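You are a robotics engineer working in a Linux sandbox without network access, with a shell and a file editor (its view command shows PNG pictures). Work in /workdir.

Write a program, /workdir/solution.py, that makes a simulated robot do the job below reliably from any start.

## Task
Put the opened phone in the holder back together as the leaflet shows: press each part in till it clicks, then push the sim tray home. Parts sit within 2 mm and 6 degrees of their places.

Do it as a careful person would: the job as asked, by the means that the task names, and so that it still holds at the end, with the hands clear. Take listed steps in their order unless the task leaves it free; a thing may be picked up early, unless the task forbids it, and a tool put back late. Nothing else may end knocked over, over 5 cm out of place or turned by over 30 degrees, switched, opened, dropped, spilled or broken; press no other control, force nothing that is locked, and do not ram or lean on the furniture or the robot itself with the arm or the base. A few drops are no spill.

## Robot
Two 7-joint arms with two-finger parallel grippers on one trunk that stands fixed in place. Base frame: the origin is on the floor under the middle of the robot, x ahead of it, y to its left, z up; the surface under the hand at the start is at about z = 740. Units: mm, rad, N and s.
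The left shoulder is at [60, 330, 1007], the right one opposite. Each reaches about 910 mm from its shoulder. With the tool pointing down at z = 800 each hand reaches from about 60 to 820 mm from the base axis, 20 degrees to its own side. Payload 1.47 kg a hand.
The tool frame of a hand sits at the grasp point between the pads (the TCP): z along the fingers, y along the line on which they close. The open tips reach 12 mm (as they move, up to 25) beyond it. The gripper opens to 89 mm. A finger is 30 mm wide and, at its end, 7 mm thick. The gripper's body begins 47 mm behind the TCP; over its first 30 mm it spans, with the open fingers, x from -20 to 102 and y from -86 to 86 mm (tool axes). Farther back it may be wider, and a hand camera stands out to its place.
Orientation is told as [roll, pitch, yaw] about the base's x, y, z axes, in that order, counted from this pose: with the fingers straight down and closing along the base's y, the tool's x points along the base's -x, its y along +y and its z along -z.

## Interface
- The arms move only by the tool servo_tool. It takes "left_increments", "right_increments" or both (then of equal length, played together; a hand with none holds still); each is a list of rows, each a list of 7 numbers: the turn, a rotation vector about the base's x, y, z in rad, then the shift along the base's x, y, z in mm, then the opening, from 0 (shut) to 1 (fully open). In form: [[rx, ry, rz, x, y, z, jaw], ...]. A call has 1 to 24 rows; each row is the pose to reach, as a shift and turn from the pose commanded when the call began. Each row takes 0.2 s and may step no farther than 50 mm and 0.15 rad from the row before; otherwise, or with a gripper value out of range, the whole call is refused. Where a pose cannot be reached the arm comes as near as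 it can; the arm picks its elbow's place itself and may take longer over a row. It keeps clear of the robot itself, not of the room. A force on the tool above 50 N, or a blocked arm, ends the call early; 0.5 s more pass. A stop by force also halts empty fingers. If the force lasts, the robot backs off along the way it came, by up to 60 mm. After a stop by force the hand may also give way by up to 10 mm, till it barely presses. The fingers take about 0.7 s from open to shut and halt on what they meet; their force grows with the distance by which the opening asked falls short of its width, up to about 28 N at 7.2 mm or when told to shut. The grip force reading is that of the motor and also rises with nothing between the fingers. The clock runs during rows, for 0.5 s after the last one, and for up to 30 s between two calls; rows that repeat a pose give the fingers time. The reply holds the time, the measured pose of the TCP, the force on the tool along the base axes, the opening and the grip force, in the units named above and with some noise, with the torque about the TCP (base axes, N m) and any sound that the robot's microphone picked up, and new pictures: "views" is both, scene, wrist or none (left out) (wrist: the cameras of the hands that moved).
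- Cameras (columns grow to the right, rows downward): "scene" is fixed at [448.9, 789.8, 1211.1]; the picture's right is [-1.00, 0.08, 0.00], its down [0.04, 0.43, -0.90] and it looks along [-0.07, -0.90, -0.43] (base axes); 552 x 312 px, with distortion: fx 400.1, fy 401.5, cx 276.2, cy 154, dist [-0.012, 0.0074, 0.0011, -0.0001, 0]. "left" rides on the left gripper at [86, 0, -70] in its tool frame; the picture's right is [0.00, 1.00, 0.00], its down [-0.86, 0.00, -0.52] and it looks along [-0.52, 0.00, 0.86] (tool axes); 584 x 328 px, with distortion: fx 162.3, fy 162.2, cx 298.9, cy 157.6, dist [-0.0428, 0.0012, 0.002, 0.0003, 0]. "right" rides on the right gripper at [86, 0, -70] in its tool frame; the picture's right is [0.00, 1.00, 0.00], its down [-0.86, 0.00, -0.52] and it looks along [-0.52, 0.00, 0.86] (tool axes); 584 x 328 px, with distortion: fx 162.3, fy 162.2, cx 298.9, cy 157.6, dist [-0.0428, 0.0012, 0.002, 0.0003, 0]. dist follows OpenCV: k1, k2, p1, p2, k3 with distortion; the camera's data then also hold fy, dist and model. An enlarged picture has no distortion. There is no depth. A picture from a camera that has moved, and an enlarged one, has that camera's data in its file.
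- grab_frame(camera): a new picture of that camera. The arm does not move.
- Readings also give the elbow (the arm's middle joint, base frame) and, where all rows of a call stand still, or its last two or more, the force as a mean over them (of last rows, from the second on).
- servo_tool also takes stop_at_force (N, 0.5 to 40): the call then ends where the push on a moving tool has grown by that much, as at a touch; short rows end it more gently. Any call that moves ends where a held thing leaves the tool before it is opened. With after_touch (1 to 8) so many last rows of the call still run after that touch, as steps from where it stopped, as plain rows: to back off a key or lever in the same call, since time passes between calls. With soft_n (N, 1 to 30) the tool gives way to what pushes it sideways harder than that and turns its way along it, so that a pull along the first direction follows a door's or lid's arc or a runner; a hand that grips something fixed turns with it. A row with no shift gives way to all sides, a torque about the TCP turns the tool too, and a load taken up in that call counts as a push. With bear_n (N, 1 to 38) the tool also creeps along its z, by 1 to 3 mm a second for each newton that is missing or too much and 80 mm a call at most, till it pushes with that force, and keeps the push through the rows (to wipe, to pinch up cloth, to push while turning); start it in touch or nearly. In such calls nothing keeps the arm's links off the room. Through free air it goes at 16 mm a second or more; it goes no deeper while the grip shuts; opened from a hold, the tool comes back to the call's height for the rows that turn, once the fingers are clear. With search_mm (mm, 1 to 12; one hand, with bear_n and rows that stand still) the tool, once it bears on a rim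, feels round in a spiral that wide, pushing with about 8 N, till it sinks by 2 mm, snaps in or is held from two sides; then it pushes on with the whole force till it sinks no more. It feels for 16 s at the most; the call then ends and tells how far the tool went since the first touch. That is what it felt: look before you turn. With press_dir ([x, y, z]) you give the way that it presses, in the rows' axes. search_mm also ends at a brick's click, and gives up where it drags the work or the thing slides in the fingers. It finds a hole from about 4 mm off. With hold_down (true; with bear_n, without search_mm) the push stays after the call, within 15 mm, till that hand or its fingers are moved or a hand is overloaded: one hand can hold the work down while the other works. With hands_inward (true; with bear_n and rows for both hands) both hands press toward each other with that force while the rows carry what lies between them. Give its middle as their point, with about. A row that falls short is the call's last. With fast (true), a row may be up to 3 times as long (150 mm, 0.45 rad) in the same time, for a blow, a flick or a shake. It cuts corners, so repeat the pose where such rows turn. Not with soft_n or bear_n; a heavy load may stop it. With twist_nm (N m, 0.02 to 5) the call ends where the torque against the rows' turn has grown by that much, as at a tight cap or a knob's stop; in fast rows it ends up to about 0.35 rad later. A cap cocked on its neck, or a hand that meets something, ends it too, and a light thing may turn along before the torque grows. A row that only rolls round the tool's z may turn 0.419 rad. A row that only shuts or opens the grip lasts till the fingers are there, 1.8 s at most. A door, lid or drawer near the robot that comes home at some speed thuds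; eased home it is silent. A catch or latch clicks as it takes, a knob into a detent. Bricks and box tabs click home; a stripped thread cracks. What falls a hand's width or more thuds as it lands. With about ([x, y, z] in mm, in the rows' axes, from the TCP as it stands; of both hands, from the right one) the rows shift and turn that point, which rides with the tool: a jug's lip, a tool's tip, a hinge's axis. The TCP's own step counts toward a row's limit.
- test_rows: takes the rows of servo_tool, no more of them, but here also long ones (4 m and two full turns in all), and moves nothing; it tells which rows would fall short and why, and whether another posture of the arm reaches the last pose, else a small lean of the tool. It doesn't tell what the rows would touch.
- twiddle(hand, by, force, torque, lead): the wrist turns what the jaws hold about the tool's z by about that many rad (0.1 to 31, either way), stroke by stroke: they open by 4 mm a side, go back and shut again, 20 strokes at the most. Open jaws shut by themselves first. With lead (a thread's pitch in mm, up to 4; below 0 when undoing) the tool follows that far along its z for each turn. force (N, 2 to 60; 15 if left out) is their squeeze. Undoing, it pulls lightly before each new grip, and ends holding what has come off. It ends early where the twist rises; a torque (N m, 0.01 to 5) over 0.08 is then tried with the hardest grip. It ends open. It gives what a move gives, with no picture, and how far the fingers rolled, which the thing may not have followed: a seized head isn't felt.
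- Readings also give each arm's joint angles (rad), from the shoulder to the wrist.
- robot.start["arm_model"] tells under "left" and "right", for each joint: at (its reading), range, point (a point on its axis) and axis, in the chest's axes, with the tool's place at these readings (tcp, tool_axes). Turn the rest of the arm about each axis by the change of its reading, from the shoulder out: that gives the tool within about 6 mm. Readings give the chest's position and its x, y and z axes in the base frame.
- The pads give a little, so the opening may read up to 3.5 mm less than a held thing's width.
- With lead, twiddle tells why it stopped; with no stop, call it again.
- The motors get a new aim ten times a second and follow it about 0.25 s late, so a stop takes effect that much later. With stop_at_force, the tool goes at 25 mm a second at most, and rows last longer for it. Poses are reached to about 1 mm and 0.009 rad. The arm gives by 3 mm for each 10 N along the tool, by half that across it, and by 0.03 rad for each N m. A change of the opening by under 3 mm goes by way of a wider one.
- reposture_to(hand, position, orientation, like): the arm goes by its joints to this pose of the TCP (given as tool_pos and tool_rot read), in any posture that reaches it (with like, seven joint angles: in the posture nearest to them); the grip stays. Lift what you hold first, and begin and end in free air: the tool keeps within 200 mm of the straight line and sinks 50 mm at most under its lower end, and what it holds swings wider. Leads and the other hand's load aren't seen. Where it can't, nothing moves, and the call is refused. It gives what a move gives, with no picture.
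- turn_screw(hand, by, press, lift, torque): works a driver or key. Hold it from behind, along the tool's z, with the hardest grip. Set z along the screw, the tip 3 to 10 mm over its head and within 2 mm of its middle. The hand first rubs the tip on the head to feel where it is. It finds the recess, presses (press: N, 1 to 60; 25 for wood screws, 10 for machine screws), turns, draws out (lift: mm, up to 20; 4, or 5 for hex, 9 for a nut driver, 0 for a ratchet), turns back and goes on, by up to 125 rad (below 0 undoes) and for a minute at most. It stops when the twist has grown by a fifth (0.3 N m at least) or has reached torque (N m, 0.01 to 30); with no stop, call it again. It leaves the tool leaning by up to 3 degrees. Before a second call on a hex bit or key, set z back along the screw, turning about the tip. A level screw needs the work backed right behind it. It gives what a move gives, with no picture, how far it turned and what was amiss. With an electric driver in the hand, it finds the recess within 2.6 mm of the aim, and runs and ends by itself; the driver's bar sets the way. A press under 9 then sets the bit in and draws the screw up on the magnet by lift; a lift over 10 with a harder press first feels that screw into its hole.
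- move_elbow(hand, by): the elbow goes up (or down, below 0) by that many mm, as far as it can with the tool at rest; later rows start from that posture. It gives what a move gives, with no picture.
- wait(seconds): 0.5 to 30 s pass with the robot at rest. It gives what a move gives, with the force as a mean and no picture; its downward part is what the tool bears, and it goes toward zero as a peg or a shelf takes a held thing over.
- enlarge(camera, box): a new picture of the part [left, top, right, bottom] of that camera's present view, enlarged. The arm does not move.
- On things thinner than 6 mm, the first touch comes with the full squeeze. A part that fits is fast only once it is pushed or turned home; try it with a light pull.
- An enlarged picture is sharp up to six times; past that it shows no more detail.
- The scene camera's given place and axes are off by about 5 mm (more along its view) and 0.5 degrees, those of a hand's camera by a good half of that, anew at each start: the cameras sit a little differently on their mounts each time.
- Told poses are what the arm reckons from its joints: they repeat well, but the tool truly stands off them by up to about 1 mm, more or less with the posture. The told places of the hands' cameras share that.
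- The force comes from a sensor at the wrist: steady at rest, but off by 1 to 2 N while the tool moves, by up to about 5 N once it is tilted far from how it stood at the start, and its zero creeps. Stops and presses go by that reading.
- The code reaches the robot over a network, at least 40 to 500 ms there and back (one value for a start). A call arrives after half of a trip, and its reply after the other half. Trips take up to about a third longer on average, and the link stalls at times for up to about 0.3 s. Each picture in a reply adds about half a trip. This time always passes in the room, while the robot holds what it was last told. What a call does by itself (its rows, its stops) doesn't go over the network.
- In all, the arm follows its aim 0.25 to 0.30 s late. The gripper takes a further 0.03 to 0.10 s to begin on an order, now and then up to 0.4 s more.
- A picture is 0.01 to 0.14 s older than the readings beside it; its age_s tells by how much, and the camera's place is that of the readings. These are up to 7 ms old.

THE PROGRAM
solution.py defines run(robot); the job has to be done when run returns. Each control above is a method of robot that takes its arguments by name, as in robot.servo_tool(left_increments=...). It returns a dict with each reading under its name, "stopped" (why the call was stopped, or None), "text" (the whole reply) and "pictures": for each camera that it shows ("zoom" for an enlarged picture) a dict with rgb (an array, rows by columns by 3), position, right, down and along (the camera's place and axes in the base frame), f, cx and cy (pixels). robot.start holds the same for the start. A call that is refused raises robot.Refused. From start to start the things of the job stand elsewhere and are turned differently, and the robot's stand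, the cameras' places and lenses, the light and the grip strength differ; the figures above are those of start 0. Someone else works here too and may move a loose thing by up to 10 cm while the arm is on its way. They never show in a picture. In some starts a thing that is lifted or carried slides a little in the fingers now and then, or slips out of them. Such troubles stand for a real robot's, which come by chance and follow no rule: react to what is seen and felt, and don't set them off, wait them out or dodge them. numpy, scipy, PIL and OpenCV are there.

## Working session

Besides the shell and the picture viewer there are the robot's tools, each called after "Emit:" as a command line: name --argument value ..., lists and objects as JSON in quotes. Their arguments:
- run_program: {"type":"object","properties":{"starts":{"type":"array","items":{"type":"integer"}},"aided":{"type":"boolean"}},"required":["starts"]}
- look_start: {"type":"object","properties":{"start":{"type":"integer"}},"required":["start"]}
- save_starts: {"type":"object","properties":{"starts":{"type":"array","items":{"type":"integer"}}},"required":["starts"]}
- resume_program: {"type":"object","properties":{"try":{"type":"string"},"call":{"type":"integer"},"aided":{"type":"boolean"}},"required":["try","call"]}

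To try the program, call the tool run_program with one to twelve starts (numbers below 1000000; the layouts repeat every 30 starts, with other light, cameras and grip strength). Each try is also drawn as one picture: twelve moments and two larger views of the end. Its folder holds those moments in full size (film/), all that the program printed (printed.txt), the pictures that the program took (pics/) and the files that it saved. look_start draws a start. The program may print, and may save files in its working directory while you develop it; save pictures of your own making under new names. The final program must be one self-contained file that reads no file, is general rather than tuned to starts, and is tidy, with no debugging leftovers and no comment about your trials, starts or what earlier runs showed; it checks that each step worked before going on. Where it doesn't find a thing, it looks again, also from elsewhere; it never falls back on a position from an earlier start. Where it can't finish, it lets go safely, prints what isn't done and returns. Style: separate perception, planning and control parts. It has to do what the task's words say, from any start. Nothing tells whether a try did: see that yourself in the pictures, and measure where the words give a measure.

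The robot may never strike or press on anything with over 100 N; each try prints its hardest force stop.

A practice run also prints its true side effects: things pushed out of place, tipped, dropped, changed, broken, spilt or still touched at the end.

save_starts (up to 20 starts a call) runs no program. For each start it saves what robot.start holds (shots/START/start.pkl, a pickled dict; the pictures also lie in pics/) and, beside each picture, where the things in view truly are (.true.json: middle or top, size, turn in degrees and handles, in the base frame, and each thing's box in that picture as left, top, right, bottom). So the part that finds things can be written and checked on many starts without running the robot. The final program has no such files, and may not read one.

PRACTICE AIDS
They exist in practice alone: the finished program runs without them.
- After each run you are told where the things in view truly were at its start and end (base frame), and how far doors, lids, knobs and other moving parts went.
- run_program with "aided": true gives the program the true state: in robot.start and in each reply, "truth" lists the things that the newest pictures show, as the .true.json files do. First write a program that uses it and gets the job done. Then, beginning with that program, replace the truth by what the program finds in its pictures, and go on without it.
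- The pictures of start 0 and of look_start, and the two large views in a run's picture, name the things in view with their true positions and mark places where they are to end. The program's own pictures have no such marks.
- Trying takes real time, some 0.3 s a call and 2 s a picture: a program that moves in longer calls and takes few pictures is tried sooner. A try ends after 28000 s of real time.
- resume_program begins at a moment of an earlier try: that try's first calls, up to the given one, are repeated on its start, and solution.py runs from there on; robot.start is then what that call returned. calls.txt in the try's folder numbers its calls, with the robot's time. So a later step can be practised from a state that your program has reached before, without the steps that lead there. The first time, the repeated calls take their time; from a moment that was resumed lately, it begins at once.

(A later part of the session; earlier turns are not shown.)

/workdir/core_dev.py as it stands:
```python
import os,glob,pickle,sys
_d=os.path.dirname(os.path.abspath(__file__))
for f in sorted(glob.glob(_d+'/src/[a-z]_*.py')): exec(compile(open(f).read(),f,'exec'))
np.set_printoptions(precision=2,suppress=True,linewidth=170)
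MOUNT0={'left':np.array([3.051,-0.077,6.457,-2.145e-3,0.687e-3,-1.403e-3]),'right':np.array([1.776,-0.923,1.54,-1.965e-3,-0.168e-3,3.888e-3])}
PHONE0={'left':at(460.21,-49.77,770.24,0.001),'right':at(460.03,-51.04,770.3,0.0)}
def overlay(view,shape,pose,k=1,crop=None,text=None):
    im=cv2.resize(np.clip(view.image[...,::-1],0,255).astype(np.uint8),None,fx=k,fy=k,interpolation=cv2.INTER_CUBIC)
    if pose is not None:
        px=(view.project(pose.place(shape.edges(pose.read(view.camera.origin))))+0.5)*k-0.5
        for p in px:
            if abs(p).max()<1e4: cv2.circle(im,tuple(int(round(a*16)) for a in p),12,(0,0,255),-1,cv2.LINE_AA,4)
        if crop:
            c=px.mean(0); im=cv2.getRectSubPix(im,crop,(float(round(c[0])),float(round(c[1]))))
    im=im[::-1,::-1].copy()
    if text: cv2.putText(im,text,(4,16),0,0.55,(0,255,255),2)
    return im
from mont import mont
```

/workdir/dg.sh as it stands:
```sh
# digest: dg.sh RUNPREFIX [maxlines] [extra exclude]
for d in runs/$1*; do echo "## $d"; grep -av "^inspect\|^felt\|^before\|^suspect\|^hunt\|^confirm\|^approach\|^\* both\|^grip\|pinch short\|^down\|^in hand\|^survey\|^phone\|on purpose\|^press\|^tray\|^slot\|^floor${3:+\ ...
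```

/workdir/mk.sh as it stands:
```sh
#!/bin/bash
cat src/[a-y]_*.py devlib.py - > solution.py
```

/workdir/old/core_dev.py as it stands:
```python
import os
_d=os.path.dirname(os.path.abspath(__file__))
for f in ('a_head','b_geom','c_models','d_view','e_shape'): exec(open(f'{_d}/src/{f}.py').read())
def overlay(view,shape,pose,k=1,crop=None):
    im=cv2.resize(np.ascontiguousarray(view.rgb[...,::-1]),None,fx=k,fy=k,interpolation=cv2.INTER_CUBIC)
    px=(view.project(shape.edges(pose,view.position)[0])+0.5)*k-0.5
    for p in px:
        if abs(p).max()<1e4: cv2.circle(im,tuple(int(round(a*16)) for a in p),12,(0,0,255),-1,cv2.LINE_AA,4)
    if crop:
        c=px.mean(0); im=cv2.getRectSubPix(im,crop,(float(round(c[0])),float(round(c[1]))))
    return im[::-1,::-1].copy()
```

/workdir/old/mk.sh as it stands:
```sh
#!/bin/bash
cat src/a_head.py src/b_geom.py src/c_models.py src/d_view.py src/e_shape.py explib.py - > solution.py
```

Emit:
run_program --starts '[6]' --aided true

```text
start 6: the program ran to its end; ended at 947 s after 463 calls; force stops 0; side effects: none; picture: runs/040_start6/film.png
truly, at the start (base frame, mm): loaded sim tray middle [417.0, -297.0, 755.0], turned -58.0 degrees; green main board middle [640.0, 216.0, 755.0], turned -86.0 degrees; large silver camera middle [645.0, 146.0, 757.0], turned -86.0 degrees; small gold camera middle [650.0, 92.0, 756.0], turned -86.0 degrees; black earpiece middle [590.0, 87.0, 756.0], turned -86.0 degrees; blue charging board middle [520.0, 207.0, 756.0], turned -86.0 degrees; grey loudspeaker middle [526.0, 137.0, 756.0], turned -86.0 degrees; silver phone battery middle [543.0, -223.0, 756.0], turned -58.0 degrees; orange ribbon link middle [582.0, 192.0, 754.0], turned 4.0 degrees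; black board shield middle [468.0, -270.0, 755.0], turned -58.0 degrees; teal back cover middle [557.0, -356.0, 759.0], turned -58.0 degrees; opened teal phone middle [510.0, -50.0, 772.0], turned -90.0 degrees; blue large parts mat middle [530.0, -312.0, 750.0], turned -58.0 degrees; blue small parts mat middle [584.0, 157.0, 747.0], turned -86.0 degrees
truly, at the end (base frame, mm): loaded sim tray middle [417.0, -297.0, 755.0], turned -58.0 degrees; green main board middle [557.0, -60.0, 773.0], turned -90.0 degrees; large silver camera middle [645.0, 146.0, 757.0], turned -86.0 degrees; small gold camera middle [556.0, -24.0, 773.0], turned 89.0 degrees; black earpiece middle [589.0, 87.0, 756.0], turned -87.0 degrees; round vibration motor middle [444.0, -22.0, 772.0], turned -162.0 degrees; blue charging board middle [520.0, 207.0, 756.0], turned -86.0 degrees; grey loudspeaker middle [444.0, -73.0, 772.0], turned -89.0 degrees; silver phone battery middle [543.0, -223.0, 756.0], turned -58.0 degrees; orange ribbon link middle [581.0, 191.0, 754.0], turned 4.0 degrees; black board shield middle [468.0, -270.0, 755.0], turned -58.0 degrees; teal back cover middle [557.0, -356.0, 759.0], turned -58.0 degrees; blue large parts mat middle [530.0, -312.0, 750.0], turned -58.0 degrees; blue small parts mat middle [584.0, 157.0, 747.0], turned -86.0 degrees; opened teal phone middle [510.0, -50.0, 772.0], turned -90.0 degrees
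FAILED []
real 552 s
```

```bash
cd /workdir; ./dg.sh 040 90 "^blot\|^overview\|^mat"
```

```text
## runs/040_start6
===== main board 35/19s
in phone main board [0.5 -0.2 0.3 0.3 -0.2 -0.6] s0.8 c0.9 #5
 ! heard: snap
===== small camera 110/59s
* lay down [641.4 206.9 754.5 -0.0] 0.0 99.0 hand [631.0 207.0 782.4 -0.2 ] 18.0
* touched [0.7 -0.3 0.6] 12.0
* FLIPPED
* found [138.7 255.8 20.7] tilt 89 err [0. 1. 1.] true tilt 90 108s
* pinch 20 63.0 [634.5 207.5 782.4 -179.8] to None
* lay down [608.5 244.6 744.3 89.9] 0.0 12.0 hand [608.6 261.6 767.1 -89.8] 13.9
* touched [0.3 0.0 3.8] 12.0
* found [97.6 294.5 7.1 ] tilt 0 err [0. 1. 1.] true tilt 0 142s
* pinch 111 48.0 [599.7 245.3 771.3 179.7] to [557.1 -23.7 769.9 89.9]
 ! None [-0.7 4.6 4.0 -0.3 0.1 0.7] 88.8 [0.4 1.2 0.1 0.4 -2.9 -1.3 1.1]
* unwinding [0.4 1.2 0.1 0.4 -2.9 -1.3 1.1] [-0.7 4.6 4.0 -0.3 0.1 0.7]
 ! None [4.4 7.1 -18.6 -0. 0. -0.0] 88.8 [0.4 1.2 0.0 0.4 -2.8 -1.3 1.1]
in phone small camera [0. -0.4 0.1 0.1 -0.4 -0.6] s0.9 c0.9 #21
 ! heard: snap
===== vibration motor 310/170s
* lay down [590.3 90.9 759.6 -85.6] 89.9 89.9 hand [588.7 111.6 774.5 -85.7] 27.3
* touched [0.3 0.1 2.4] 10.1
* lay down [511.9 66.0 744.4 -0.1] 0.0 27.0 hand [493.9 66.0 767.0 0.0] 14.9
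* touched [0.0 -0.0 3.7] 10.1
* FLIPPED
* found [-1.5 115.7 6.2 ] tilt 180 err [0. 0. -0.] true tilt 180 226s
* pinch 32 63.0 [504.6 51.7 768.3 -107.5] to None
RETRY the fingers met something on their way down
* found [-1.6 115.5 6.4] tilt 180 err [0. 0. 0.] true tilt 180 249s
* pinch 27 63.0 [521.4 75.5 768.6 37.5] to None
 ! stopped in row 12 (left hand): the held thing left the tool [0.4 0.2 0.5 -0. 0. -0. ] 6.3 [-0.3 1.5 1.2 0.9 -0.3 1.8 -2.0]
RETRY it left the fingers
* found [-5.7 112.6 6.2] tilt 180 err [1. 0. -0.] true tilt 180 270s
* pinch 31 63.0 [517.1 72.9 768.3 38.6] to None
* lay down [590.3 90.9 759.6 -40.6] 89.9 89.9 hand [588.7 111.8 774.8 -85.8] 26.9
* touched [-0.2 0.3 3.4] 10.1
* pinch 9 39.3 [594.8 86.2 788.8 -92.7] to None
* lay down [610.9 83.5 744.4 -0.1] 0.0 51.0 hand [610.9 95.7 771.3 -89.6] 4.7
* touched [0.6 -0.2 3.0] 9.7
* found [100.3 133.1 6.7 ] tilt 0 err [1. 1. 0.] true tilt 0 325s
* pinch 64 48.0 [602.7 84.3 771.3 175.0] to [445.1 -21.2 769.8 -0.1]
in phone vibration motor [0.5 0.1 -0. -0.3 -0. 1.6] s0.9 c0.8 #53
 ! heard: snap
===== loudspeaker 652/359s
* lay down [589.9 87.5 764.7 -85.6] 90.0 90.0 hand [569.8 86.0 786.6 4.1] 27.2
* touched [-0.1 0.0 3.5 ] 18.1
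RETRY there is no room to lay it down
* found [80.8 137.8 28.2] tilt 90 err [1. 0. -0.] true tilt 90 493s
* pinch 38 63.0 [576.5 87.8 793.2 -177.9] to None
* lay down [548.6 239.8 744.5 -0.1] 0.0 9.0 hand [548.7 262.3 767.3 -90.0] 17.6
* touched [-0.4 0. 2.6] 18.1
* found [36.9 289.4 7.3 ] tilt 0 err [1. 1. 1.] true tilt 0 522s
* pinch 49 48.0 [548.2 248.6 771.6 89.3] to [445.0 -72.4 769.8 -0.1]
in phone loudspeaker [0.6 0.4 0. 0.5 0.1 0.5] s0.9 c1.0 #81
 ! heard: snap
The phone is back together.
```

```bash
cd /workdir; (cat tail_t.py; echo "DROPS={'main board':[0.75],'large camera':[0.9],'small camera':[0.6],'earpiece':[0.8],'vibration motor':[0.7],'charging board':[0.85],'loudspeaker':[0.65],'battery':[0.75],'ribbon':[0.8],'shield':[0.7],'sim tray':[0.7]}; ONLY=[p.name for p in PARTS]; LIMIT=1700; ATTEMPTS=9") | ./mk.sh
```

```text
(no output)
```

Emit:
run_program --starts '[3]' --aided true

```text
start 3: the program ran to its end; ended at 2413 s after 1209 calls; force stops 0; side effects: none; picture: runs/041_start3/film.png
truly, at the start (base frame, mm): loaded sim tray middle [363.0, -233.0, 755.0], turned -77.0 degrees; green main board middle [629.0, 203.0, 755.0], turned -106.0 degrees; large silver camera middle [610.0, 136.0, 757.0], turned -106.0 degrees; small gold camera middle [594.0, 83.0, 756.0], turned -106.0 degrees; black earpiece middle [536.0, 100.0, 756.0], turned -106.0 degrees; round vibration motor middle [479.0, 117.0, 756.0], turned -106.0 degrees; blue charging board middle [514.0, 237.0, 756.0], turned -106.0 degrees; grey loudspeaker middle [494.0, 170.0, 756.0], turned -106.0 degrees; silver phone battery middle [506.0, -204.0, 756.0], turned -77.0 degrees; orange ribbon link middle [566.0, 201.0, 754.0], turned -16.0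 degrees; black board shield middle [421.0, -224.0, 755.0], turned -77.0 degrees; teal back cover middle [477.0, -334.0, 759.0], turned -77.0 degrees; blue small parts mat middle [556.0, 167.0, 747.0], turned -106.0 degrees; opened teal phone middle [510.0, -50.0, 772.0], turned -90.0 degrees; blue large parts mat middle [465.0, -283.0, 750.0], turned -77.0 degrees
truly, at the end (base frame, mm): loaded sim tray middle [363.0, -233.0, 755.0], turned -77.0 degrees; green main board middle [557.0, -59.0, 773.0], turned -91.0 degrees; large silver camera middle [576.0, -24.0, 773.0], turned 88.0 degrees; small gold camera middle [556.0, -24.0, 773.0], turned 90.0 degrees; black earpiece middle [547.0, -1.0, 751.0], turned 94.0 degrees; round vibration motor middle [444.0, -22.0, 772.0], turned 46.0 degrees; blue charging board middle [485.0, 31.0, 743.0], turned -24.0 degrees; grey loudspeaker middle [444.0, -73.0, 772.0], turned -90.0 degrees; silver phone battery middle [497.0, -50.0, 772.0], turned -90.0 degrees; orange ribbon link middle [497.0, -45.0, 774.0], turned 90.0 degrees; teal back cover middle [510.0, -46.0, 775.0], turned -90.0 degrees; opened teal phone middle [510.0, -50.0, 772.0], turned -90.0 degrees; blue small parts mat middle [556.0, 167.0, 747.0], turned -106.0 degrees; blue large parts mat middle [465.0, -283.0, 750.0], turned -77.0 degrees; phone leaflet middle [850.0, -115.0, 873.0], turned -93.0 degrees
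FAILED ['earpiece:False', 'charging board:False', 'TIME UP']
real 1700 s
```

```bash
cd /workdir; ./dg.sh 041 130 "^blot\|^overview\|^mat"
```

```text
## runs/041_start3
===== main board 72/35s
* DROP 0.7 0
* found [61.7 66.8 8.7] tilt 18 err [0. 1. -0.] true tilt 18 69s
* pinch 13 48.0 [572.2 25.9 772.1 97.9] to [558. -58.8 772.0 -0.0]
in phone main board [0.6 0.5 -0.1 0.4 -0.2 -0.1] s0.8 c0.8 #10
 ! heard: snap
===== large camera 182/93s
* DROP 0.9 0
* found [73.4 61.4 11.7] tilt 0 err [0. 2. -0.] true tilt 0 120s
* pinch 34 0.0 [584. 12.5 773.1 -87.9] to [576.5 -23.4 770.1 0.0]
in phone large camera [0.2 0.4 0.2 0.3 -0.4 -1.1] s0.9 c1.0 #21
 ! heard: snap
===== small camera 296/155s
* DROP 0.6 0
* found [88.1 80.4 2.9] tilt 2 err [-0. 1. 1.] true tilt 0 187s
* pinch 36 48.0 [596.1 23.9 767.2 -112.8] to [557.1 -22.8 770.0 90.0]
 ! heard: pop
in phone small camera [0.5 -0.7 0.1 0.3 0. 0.2] s1.0 c0.9 #32
      2  ! heard: snap
===== earpiece 416/233s
* DROP 0.8 0
* found [72. -8. 29.2] tilt 180 err [35. -56. 17.] true tilt 0 332s
 ! heard: pop
* dragged [-11.9 1.3 0. ] [8.4 -2.3 0.5]
* found [71.0 -8.6 29.7] tilt 180 err [34. -57. 18.] true tilt 0 480s
* dragged [-11.9 1.4 0. ] [3.2 -1.1 2.1]
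in phone earpiece [5.1 4.1 0. 4.2 7.1 13.6] s0.2 c0.4 #89
* found [71.2 -6.8 29.6 ] tilt 177 err [35. -55. 18.] true tilt 0 509s
* dragged [-11.9 1.1 0. ] [3.1 -1.4 1.7]
* found [71.2 -8.2 29.4] tilt 178 err [35. -56. 18.] true tilt 0 536s
* dragged [-11.9 1.3 0. ] [2.6 -0.4 0.1]
in phone earpiece [4.6 -0.5 0. 3.6 -1.5 -7.5] s0.1 c0.3 #100
* found [71.2 -8.4 29.7 ] tilt 180 err [35. -56. 18.] true tilt 0 571s
* dragged [-11.9 1.4 0. ] [2.6 -0.9 0. ]
in phone earpiece [-5.4 0.1 0.1 -0.8 4.6 10. ] s0.2 c0.3 #106
* found [71.3 -8.5 30.0] tilt 174 err [35. -56. 18.] true tilt 0 602s
* dragged [-11.9 1.4 0. ] [2.5 -0.4 0. ]
in phone earpiece [-2.6 0.1 -0.1 -0.9 15.2 6. ] s0.5 c0.5 #113
* found [71. -8.4 33.2] tilt 180 err [34. -56. 21.] true tilt 0 630s
* pinch 19 63.0 [563.5 -57.3 794.7 -179.9] to None
RETRY it did not stay in the fingers
* found [71.0 -8.4 33.1] tilt 180 err [34. -56. 21.] true tilt 0 660s
* pinch 18 63.0 [563.5 -57.3 794.6 179.6] to None
RETRY it did not stay in the fingers
TROUBLE it did not stay in the fingers
* TRUTH [{'centre': [547.0, -1.0, 751.0], 'yaw': 94.0, 'tilt': 0, 
===== vibration motor 970/673s
* DROP 0.7 0
* found [-59.5 85.1 3.4] tilt 0 err [-0. 1. 1.] true tilt 0 707s
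* pinch 180 48.0 [447.7 28.1 767.6 -109.9] to [444.7 -21.0 769.3 0.0]
in phone vibration motor [0.9 0.8 0. -0.2 0.1 1.4] s0.9 c0.8 #135
 ! heard: snap
===== charging board 1098/746s
* DROP 0.8 0
* TRUTH [{'centre': [478.0, 27.0, 745.0], 'yaw': -57.0, 'tilt': 166, 
RETRY it is nowhere to be seen
* TRUTH [{'centre': [478.0, 27.0, 745.0], 'yaw': -57.0, 'tilt': 166, 
RETRY it is nowhere to be seen
TROUBLE it is nowhere to be seen
* TRUTH [{'centre': [478.0, 27.0, 745.0], 'yaw': -57.0, 'tilt': 166, 
===== loudspeaker 1402/1073s
* DROP 0.6 0
* found [-47.7 77.5 4.9] tilt 7 err [0. 1. 0.] true tilt 8 1107s
* pinch 9 48.3 [463.1 37.5 768.6 65.7] to [444.8 -72.2 769.3 0.0]
in phone loudspeaker [0.1 0.4 0.4 0.2 -0.1 0.4] s0.9 c1.0 #194
 ! heard: snap
===== battery 41/1140s
* DROP 0.7 0
* found [-10.1 -70.9 10.4] tilt 4 err [1. -1. 0.] true tilt 4 1177s
* pinch 22 48.0 [499.3 -119.0 770.0 92.6] to [497.4 -50.1 770.9 -0.2 ]
in phone battery [1.5 -0.2 0.3 -0.3 -2.1 -0.7] s0.8 c0.9 #204
* dragged [-1.5 0.2 0. ] [2.1 -1.5 2.8]
in phone battery [1.7 -0.1 0.2 -0.4 -1.8 -0.2] s0.9 c0.9 #205
* dragged [-1.7 0.1 0. ] [2.1 -1. 2.1]
in phone battery [1.8 -0. 0.2 -0.4 -1.9 -0.2] s0.9 c0.9 #206
* dragged [-1.7 0.0 0. ] [2.8 -0.4 3. ]
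in phone battery [1.6 0.1 0.2 -0.3 -1.8 -0.2] s0.9 c0.9 #207
RETRY it does not click
in phone battery [1.9 0.1 0. -0.3 -1.8 0. ] s0.9 c0.9 #208
* dragged [-1.8 -0.0 0. ] [2.3 -0.5 2.6]
in phone battery [2. 0.3 0.1 -0.3 -1.8 -0.2] s0.9 c0.9 #209
* dragged [-1.9 -0.2 0. ] [1.9 -0.7 2.9]
in phone battery [1.9 0.2 0.1 -0.3 -1.8 -0.2] s0.9 c0.9 #210
* dragged [-1.9 -0.1 0. ] [2.4 -0.3 3. ]
in phone battery [1.7 0.2 0.1 -0.2 -1.8 -0.2] s0.9 c0.9 #211
 ! heard: snap
===== ribbon 1511/1267s
* DROP 0.8 0
* found [10.8 67.2 8.2] tilt 14 err [0. 1. 0.] true tilt 14 1299s
* pinch 8 49.1 [554.2 41.3 768.1 23.8] to [497.0 -44.8 774.3 0.0]
in phone ribbon [-0. 0.2 0.2 0.4 -1. 0. ] s0.9 c0.9 #222
 ! heard: snap
 ! heard: pop
RETRY it does not click
in phone ribbon [0.1 0.5 0.2 0.2 -0.9 -0.1] s0.9 c0.9 #223
 ! heard: snap
 ! heard: pop
 ! heard: snap
===== shield 1732/1470s
* DROP 0.7 0
* found [-43.1 -91.4 0.2] tilt 178 err [-1. -0. 0.] true tilt 180 1507s
* pinch 33 63.0 [466.4 -163.3 761.5 -89.6] to None
* unwinding [-2.5 -0.4 2.4 2.3 1.4 1.4 -2.7 ] [0.5 -0.0 0.7 0.0 0. 0. ]
* lay down [487.3 -201.6 754.9 -0.2 ] 0.0 75.0 hand [502.6 -201.6 786.1 179.7] 40.0
* touched [-0.0 -0.5 -0.9] 44.1
* found [-30.3 -155.9 15.0] tilt 0 err [0. 0. 1.] true tilt 0 1541s
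* pinch 18 48.0 [471.9 -204.1 778.7 165.5] to [557.3 -60.4 775.1 -0.2 ]
in phone shield [-1.3 -0.1 -0.6 -0.2 -0.1 -0.3] s0.8 c1.0 #240
 ! heard: pop
      2  ! heard: snap
===== cover 2250/1593s
 ! stopped in row 12 (right hand): the held thing left the tool [9.0 59.9 -7.2 0. -0. 0.0] 70.8 [-0.3 0.3 0.7 2.2 -0.3 0.7 0.
RETRY it left the fingers
* found [-9.4 -131.5 12.1 ] tilt 14 err [-0. -1. 1.] true tilt 14 1629s
* pinch 8 40.2 [501.9 -176.8 772.3 -171.3] to [510.7 -50.1 774.8 -0.2 ]
in phone cover [-3. 0.6 0.7 -0.4 0.1 0.8] s0.9 c0.8 #251
* dragged [3. -0.6 0. ] [0.7 -0.3 2.6]
in phone cover [-1.1 0.9 0.5 -0.3 0.8 1. ] s0.8 c0.8 #252
 ! heard: pop
```

```bash
cd /workdir; cat part.sh; ./part.sh 041 earpiece XXX 130 | head -40; echo; ./part.sh 041 "charging board" XXX 130 | head -44
```

```text
awk -v p="===== $2" 'index($0,p)==1{on=1;print;next} /^=====/{on=0} on' runs/$1/notes.txt | grep -v "${3:-^inspect\|^felt\|^before}" | sed 's/  */ /g; s/; the commanded pose is now the measured one//' | cut -c1-${4:-110}
awk: fatal: cannot open file `runs/041/notes.txt' for reading: No such file or directory
awk: fatal: cannot open file `runs/041/notes.txt' for reading: No such file or directory
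```

```bash
cd /workdir; ./part.sh 041_start3 earpiece XXX 110 | head -34; echo; ./part.sh 041_start3 "charging board" XXX 110 | head -44
```

```text
===== earpiece 416/233s
inspect earpiece [ 1. -0. -1.5 0. -0. 0.1] s0.95 c0.91 #33
felt 15.09 seen 13.69
overview earpiece #34
before grip earpiece [ 0.1 0.3 -0. -0. 0. 0. ] s1.00 c0.93 #35
grip 7.20 22.1 0
* DROP 0.80 0
RETRY dropped on purpose
hunt earpiece #36
mat [ 0.2 -0.5 -0. -0. 0. 0.1] s1.00 c0.83
blot 1.31 [547.41 -0.38 748.14]
blot 0.69 [576.92 15.47 748.14]
suspect earpiece [ 547.5 -0. 748.2 -176.3] s0.96 c0.91 0.00 #37
confirm earpiece [-1.3 -0. -1.7 0. -0. 0. ] s0.91 c0.90 #38
confirm earpiece [-6.6 11.5 5.1 -1.5 -8.6 -3.3] s0.54 c0.60 #39
suspect earpiece [ 549.5 0.1 748.1 -176.3] s1.00 c0.44 0.01 #40
suspect earpiece [547.6 -0.2 751.9 13.9] s0.61 c0.65 28.96 #41
suspect earpiece [ 562.9 -7.1 773.3 -105.8] s0.74 c1.00 29.88 #42
confirm earpiece [-1.1 -0.6 3.9 0.9 3.1 3. ] s0.46 c0.92 #43
suspect earpiece [ 546.3 -0.7 748.7 -176. ] s0.80 c0.96 0.00 #44
confirm earpiece [-2.9 -0.5 -3. -0. 0. -0.3] s0.92 c0.90 #45
confirm earpiece [ -7.3 7.2 -1.9 -9.6 -12.1 -1.2] s0.55 c0.56 #46
suspect earpiece [ 544.6 -3.2 747.2 -176.1] s0.75 c0.48 0.00 #47
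confirm earpiece [-5.4 -2.8 1. -0. -0. -0.1] s1.00 c0.44 #48
suspect earpiece [566.9 8.7 743.6 -88.3] s0.38 c0.55 35.62 #49
suspect earpiece [565.1 16.9 745. -90.1] s0.46 c1.00 0.00 #50
suspect earpiece [ 580.8 -57.3 769.9 -180. ] s0.54 c0.55 0.00 #51
suspect earpiece [579.8 -57.3 773.7 179.9] s1.00 c1.00 4.04 #52
confirm earpiece [-0.5 -0.1 -0.5 -0.3 -0.1 0.1] s0.98 c1.00 #53
confirm earpiece [-1.2 2.5 1.3 3.1 9.1 -0.5] s0.92 c1.00 #54
* both earpiece [582.3 -56.9 770.1 179.9] s0.74 c1.00 31.01 0.01
* found [72. -8. 29.26] tilt 180 err [ 35. -56. 17.] true tilt 0 332s
 ! heard: pop
* dragged [-11.93 1.31 0. ] [ 8.4 -2.3 0.5]

===== charging board 1098/746s
inspect charging board [-0.4 0.4 -0.5 -0. -0. -0.1] s0.83 c0.76 #136
felt 14.67 seen 14.76
overview charging board #137
before grip charging board [-0.1 -0.1 0. 0. -0. 0.2] s0.85 c0.80 #138
grip 18.00 6.1 0
* DROP 0.85 0
RETRY dropped on purpose
hunt charging board #139
mat [ 0.3 -0.4 -0. 0. 0. 0.1] s1.00 c0.88
blot 1.41 [478.03 30.05 748.14]
blot 0.46 [ 534.61 -137.8 748.14]
suspect charging board [486.4 30. 749.6 -1.1] s0.30 c0.33 3.44 #140
suspect charging board [478.6 28.6 746.7 32.2] s0.88 c0.00 13.20 #141
suspect charging board [ 518.4 -141.1 746.9 106.4] s0.22 c0.34 0.00 #142
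suspect charging board [ 520.8 -141.6 743.4 -77.1] s0.45 c0.00 0.00 #143
suspect charging board [443.9 -42.1 778.3 -0.4] s0.41 c0.34 0.01 #144
suspect charging board [443.6 -43.8 772. 180. ] s0.82 c0.00 0.00 #145
suspect charging board [506. 237.6 761.6 152.4] s0.32 c0.66 27.85 #146
suspect charging board [ 507.4 236. 760.5 -103.1] s0.57 c1.00 30.78 #147
suspect charging board [514.8 238.6 747.1 -1.3] s0.38 c0.66 85.43 #148
suspect charging board [507.4 246.2 733.6 172.2] s0.61 c1.00 73.87 #149
suspect charging board [516. 236.4 752.4 -16.7] s0.32 c0.66 15.34 #150
suspect charging board [ 515.1 238.7 752.7 -125. ] s0.62 c1.00 78.15 #151
hunt charging board #152
blot 1.47 [ 485.28 -112.15 748.14]
blot 1.41 [ 279.93 -135.09 748.14]
suspect charging board [ 503.2 -119.3 740.7 -171.9] s0.35 c0.33 31.27 #153
suspect charging board [ 488.8 -119.4 738.3 -89.9] s0.54 c0.00 0.00 #154
suspect charging board [ 276.4 -130.2 747.9 0. ] s0.26 c0.32 0.00 #155
suspect charging board [ 290.7 -141.7 757. -179.3] s0.57 c0.00 35.49 #156
hunt charging board #157
blot 1.46 [ 419.28 -213.95 748.14]
blot 1.45 [ 499.4 -102.19 748.14]
suspect charging board [ 427.7 -235.1 738.1 -172.3] s0.20 c0.55 0.00 #158
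suspect charging board [ 417.6 -210.6 756.4 103.1] s0.68 c0.00 5.21 #159
suspect charging board [495.9 -86.5 769.8 67.2] s0.37 c0.30 81.67 #160
suspect charging board [ 505. -118.5 747.7 -88.6] s0.53 c0.00 0.01 #161
* TRUTH [{'centre': [478.0, 27.0, 745.0], 'yaw': -57.0, 'tilt': 166, 'foot_top_z': [738.0, 751.0], 'size': [30
RETRY it is nowhere to be seen
hunt charging board #162
mat [ 0.2 -0.6 -0. -0. 0. 0.1] s1.00 c0.86
blot 1.48 [476.76 31.53 748.14]
blot 0.27 [452.86 -48.44 748.14]
```

```bash
cd /workdir; python lz.py 041_start3 4 0.68 36 37 38 39 44 45 46 52 139 140 141 164 f
```

```text
(no output)
```

View /workdir/pics/a.png

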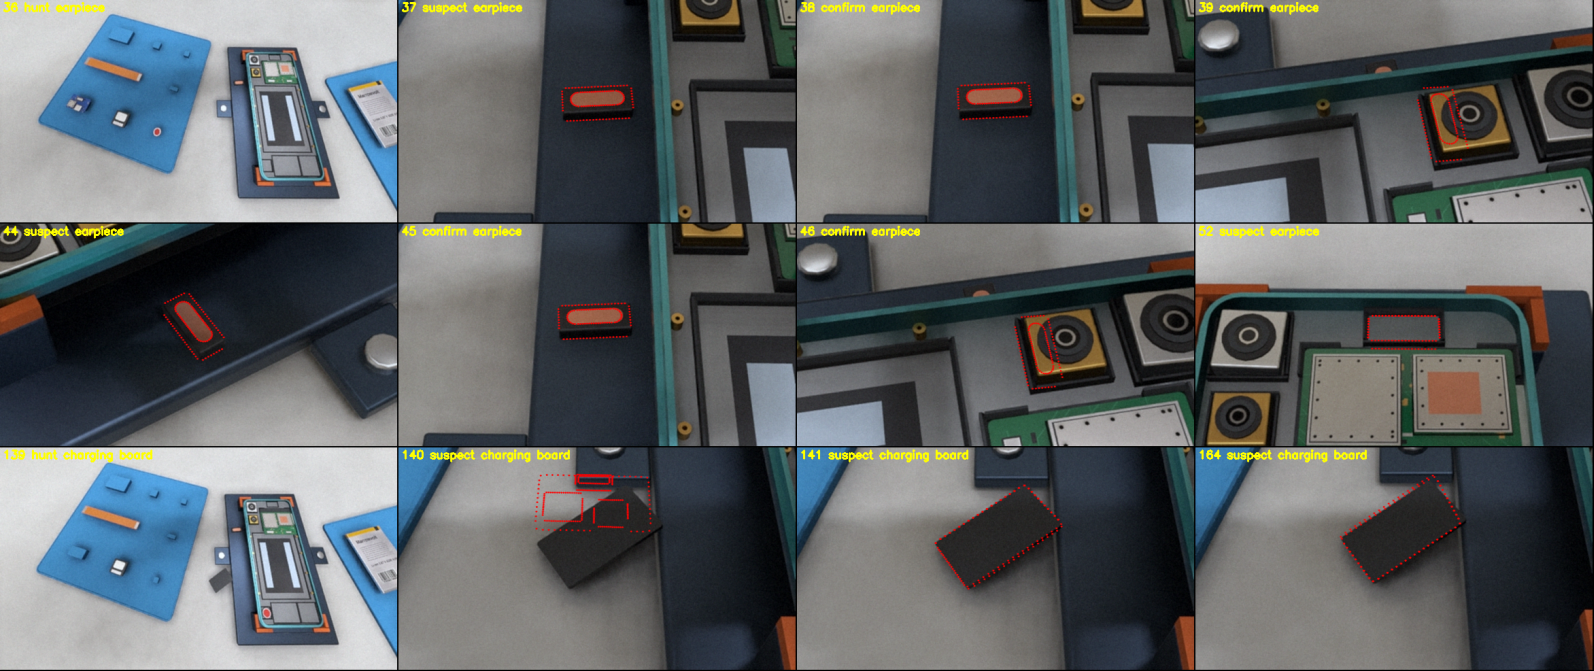

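```bash
cd /workdir; for p in "small camera" ribbon shield cover; do ./part.sh 041_start3 "$p" "^inspect\|^felt\|^before\|^suspect\|^confirm\|^blot\|^hunt\|^mat\|^overview\|DROP\|on purpose\|both" 100 | tail -19; done; grep -n "pop" -B1 -A0 runs/041_start3/calls.txt | cut -c1-220 | head -30
```

```text
===== small camera 296/155s
grip 12.30 9.0 0
* found [88.17 80.4 2.94] tilt 2 err [-0. 1. 1.] true tilt 0 187s
* pinch 36 48.02 [ 596.11 23.95 767.28 -112.81] to [557.16 -22.85 770.06 90.08]
* pinch short by 1.62 slack 1.80
grip 12.00 10.1 50
approach small camera [-0.4 -0.6 -0.7 0.1 -0.1 -0. ] s1.00 c0.97 [-0.53 0.97 1.06] #30
in hand small camera [ 0.2 -0.2 -0.9 -3.2 -3.1 1.4] s0.57 c0.69 #31
down True [-0.97 -0.08 -0. ] 1.68
 ! heard: pop
down True [ 0.83 0.12 -0. ] 0.77
down True [ 0.33 -0.18 -0. ] 1.06
in phone small camera [ 0.5 -0.7 0.1 0.3 0. 0.2] s1.00 c0.93 #32
 ! heard: snap
press 3 0.89 1
 ! heard: snap
press 3 0.97 0
press 5 1.23 1
press 9 1.23 1
press 15 1.23 1
press 3 0.94 1
press 5 1.14 1
press 9 1.04 1
press 15 1.04 1
press 3 1.09 1
press 5 1.09 1
press 9 1.09 1
press 15 0.99 1
press 3 1.14 1
press 5 1.14 1
press 9 1.14 1
press 15 1.04 1
press 3 1.89 1
press 5 1.69 1
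 ! heard: snap
press 9 1.38 0
* found [ -30.33 -155.94 15.03] tilt 0 err [0. 0. 1.] true tilt 0 1541s
* pinch 18 48.00 [ 471.93 -204.15 778.7 165.55] to [557.36 -60.41 775.18 -0.2 ]
* pinch short by -0.20 slack 4.20
grip 44.10 8.0 48
approach shield [ 0.9 0. 0.8 -0. -0. 0. ] s0.71 c0.74 [0.23 0.26 0.21] #238
in hand shield [ 1. -0.1 1.9 -3.4 -0.4 0.3] s0.90 c1.00 #239
down True [ 0.5 -0.3 -0. ] 7.03
down True [-0.7 -0.5 -0. ] 6.73
down True [ 0.3 0.5 -0. ] 6.63
down True [ 0. 0.2 -0. ] 7.11
in phone shield [-1.3 -0.1 -0.6 -0.2 -0.1 -0.3] s0.89 c1.00 #240
 ! heard: pop
press 3 0.53 2
 ! heard: snap
press 5 -0.67 1
press 9 -0.77 1
press 15 -0.77 1
 ! heard: snap
press 3 -0.58 0
grip 74.70 16.5 37
approach cover [-0.2 1.3 -1. -0. 0. -0.6] s0.75 c0.94 [-0.13 0.23 0.59] #249
in hand cover [ 0.6 -0.4 0.3 0.8 -0.5 0.3] s0.69 c0.61 #250
down True [ 0.68 -0.33 -0. ] 1.65
down True [-1.42 0.67 -0. ] 1.85
down True [ 0.98 -0.43 -0. ] 1.95
down True [ 0.58 -0.53 -0. ] 1.75
in phone cover [-3. 0.6 0.7 -0.4 0.1 0.8] s0.97 c0.87 #251
* dragged [ 3. -0.69 0. ] [ 0.7 -0.3 2.6]
in phone cover [-1.1 0.9 0.5 -0.3 0.8 1. ] s0.86 c0.88 #252
press 3 0.52 1
press 5 0.42 1
press 9 0.42 1
 ! heard: pop
press 15 0.32 2
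press 3 2.36 2
press 5 2.26 2
press 9 2.26 2
press 15 2.26 2
```

```bash
cd /workdir; ./part.sh 041_start3 ribbon "^inspect\|^felt\|^before\|^suspect\|^confirm\|^blot\|^hunt\|^mat\|^overview\|DROP\|on purpose\|both" 100 | tr '\n' '|' | sed 's/press /p/g'; echo; ./part.sh 041_start3 battery "^inspect\|^felt\|^before\|^suspect\|^confirm\|^blot\|^hunt\|^mat\|^overview\|DROP\|on purpose\|both\|in phone\|dragged" 100 | tr '\n' '|' | sed 's/press /p/g';  python lz.py 041_start3 3 0.85 204 211 222 239 240 252 f
```

```text
===== ribbon 1511/1267s|grip 12.00 6.4 30|* found [10.81 67.22 8.22] tilt 14 err [0. 1. 0.] true tilt 14 1299s|* pinch 8 49.10 [554.2 41.37 768.17 23.84] to [497.02 -44.83 774.35 0.08]|* pinch short by 2.20 slack 4.30|grip 12.00 9.8 41|approach ribbon [ 0.4 0.3 -0.8 -0. -0.1 0.1] s0.66 c0.91 [ 1.99 0.78 -1.07] #220|in hand ribbon [ 0.3 -0. -0.2 -1.3 0.5 -0.4] s0.94 c0.37 #221|down True [-0.35 -0.02 -0. ] 2.24|in phone ribbon [-0. 0.2 0.2 0.4 -1. 0. ] s0.95 c0.99 #222| ! heard: snap|p3 1.72 0| ! heard: pop|p3 2.32 1|p5 2.22 1|p9 2.12 1|p15 2.02 1|p3 1.43 1|p5 1.43 1|p9 1.43 1|p15 1.43 1|p3 0.97 1|p5 0.97 1|p9 0.87 1|p15 0.88 1|p3 1.07 1|p5 0.97 1|p9 0.97 1|p15 0.98 1|p3 1.14 1|p5 1.13 1|p9 1.14 1|p15 1.14 1|p3 1.78 1|p5 1.78 1|p9 1.68 1|p15 1.66 1|RETRY it does not click|in phone ribbon [ 0.1 0.5 0.2 0.2 -0.9 -0.1] s0.98 c0.99 #223| ! heard: snap|p3 1.83 0| ! heard: pop|p3 2.54 1|p5 2.34 1|p9 2.24 1|p15 2.24 1|p3 1.23 1|p5 1.23 1|p9 1.23 1|p15 1.23 1|p3 0.94 1|p5 1.14 1|p9 1.04 1|p15 1.04 1|p3 1.09 1|p5 1.09 1|p9 1.09 1|p15 0.99 1|p3 1.14 1|p5 1.14 1|p9 1.14 1|p15 1.04 1|p3 1.89 1|p5 1.69 1| ! heard: snap|p9 1.38 0|
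===== battery 41/1140s|survey right mat [ 463.4 -282.7 740.8 -167.1] s1.00 c0.75|grip 57.90 10.9 0|* found [-10.12 -70.96 10.47] tilt 4 err [ 1. -1. 0.] true tilt 4 1177s|* pinch 22 48.00 [ 499.39 -119.07 770.07 92.63] to [497.4 -50.1 770.98 -0.2 ]|* pinch short by 0.34 slack 1.70|grip 78.00 15.8 52|in hand battery [-0.7 0.2 -0.5 -0.2 -1.3 -0.8] s0.93 c0.95 #203|down True [ 0.02 -0.38 -0. ] 5.64|p3 2.11 1|p5 2.01 1|p9 2.01 1|p15 1.89 1|RETRY it does not click|p3 1.54 1| ! heard: snap|p5 0.24 0|
```

View /workdir/pics/a.png

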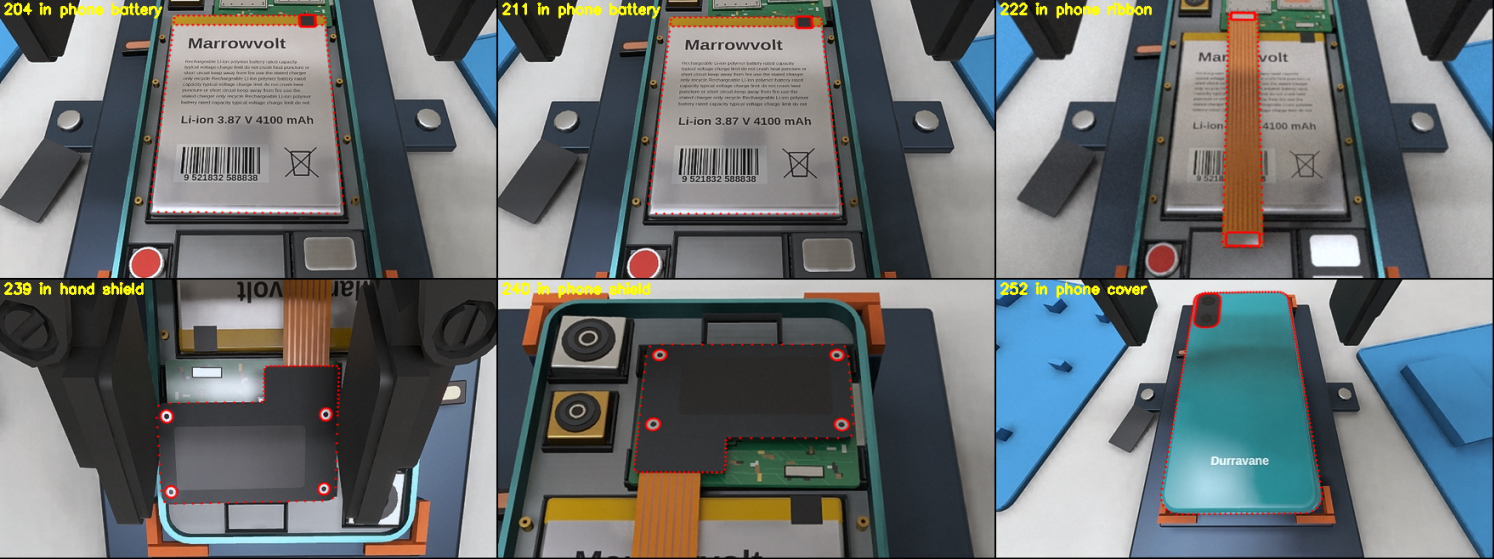

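```bash
cd /workdir; for r in runs/033* runs/030* runs/031* runs/026*; do echo "$r: $(awk '/^=====/{p=$2} (p=="battery"||p=="ribbon"||p=="shield"||p=="loudspeaker") && (/^press/||/heard/){printf "%s ", (/heard/? $3 : substr(p,1,3) $2 ":" $3)} (p=="battery") && /^in phone/{printf "{%s} ", $0}' $r/notes.txt | sed 's/  */ /g; s/in phone battery//; s/ s[01]\.[0-9]* c[^}]*//' | cut -c1-260)"; done
```

```text
runs/033_start12: snap lou3:0.78 { [ 1.7 -0.3 -0.1 -0.2 1.2 -0.1]} snap {in phone battery [ 1.1 -0. -0.9 -0.2 1.4 0. ] s0.95 c1.00 #40} bat3:0.74 snap rib3:0.35 snap shi3:0.87 
runs/030_start12: 
runs/030_start14: snap lou3:0.68 { [-0.2 -0.4 0.9 0.2 0.1 0.1]} snap bat3:0.90 snap rib3:0.69 snap shi3:0.50 
runs/030_start18: 
runs/030_start2: 
runs/030_start20: 
runs/030_start21: 
runs/030_start23: 
runs/030_start27: 
runs/030_start5: snap lou3:0.31 { [ 1.1 -0.3 0.6 -0.2 1.2 -0.3]} snap bat3:0.56 snap rib3:0.32 snap shi3:0.47 
runs/030_start8: snap lou3:0.44 { [ 1.3 0.2 0.7 -0.1 1.2 -0.5]} snap bat3:-0.16 snap rib3:0.29 snap shi3:0.48 
runs/031_start5: 
runs/026_start3: snap lou3:-0.15 { [ 0.8 -0.3 0.5 -0.1 1.3 -0.2]} snap bat3:0.27 snap rib3:0.66 snap shi3:1.30 
```

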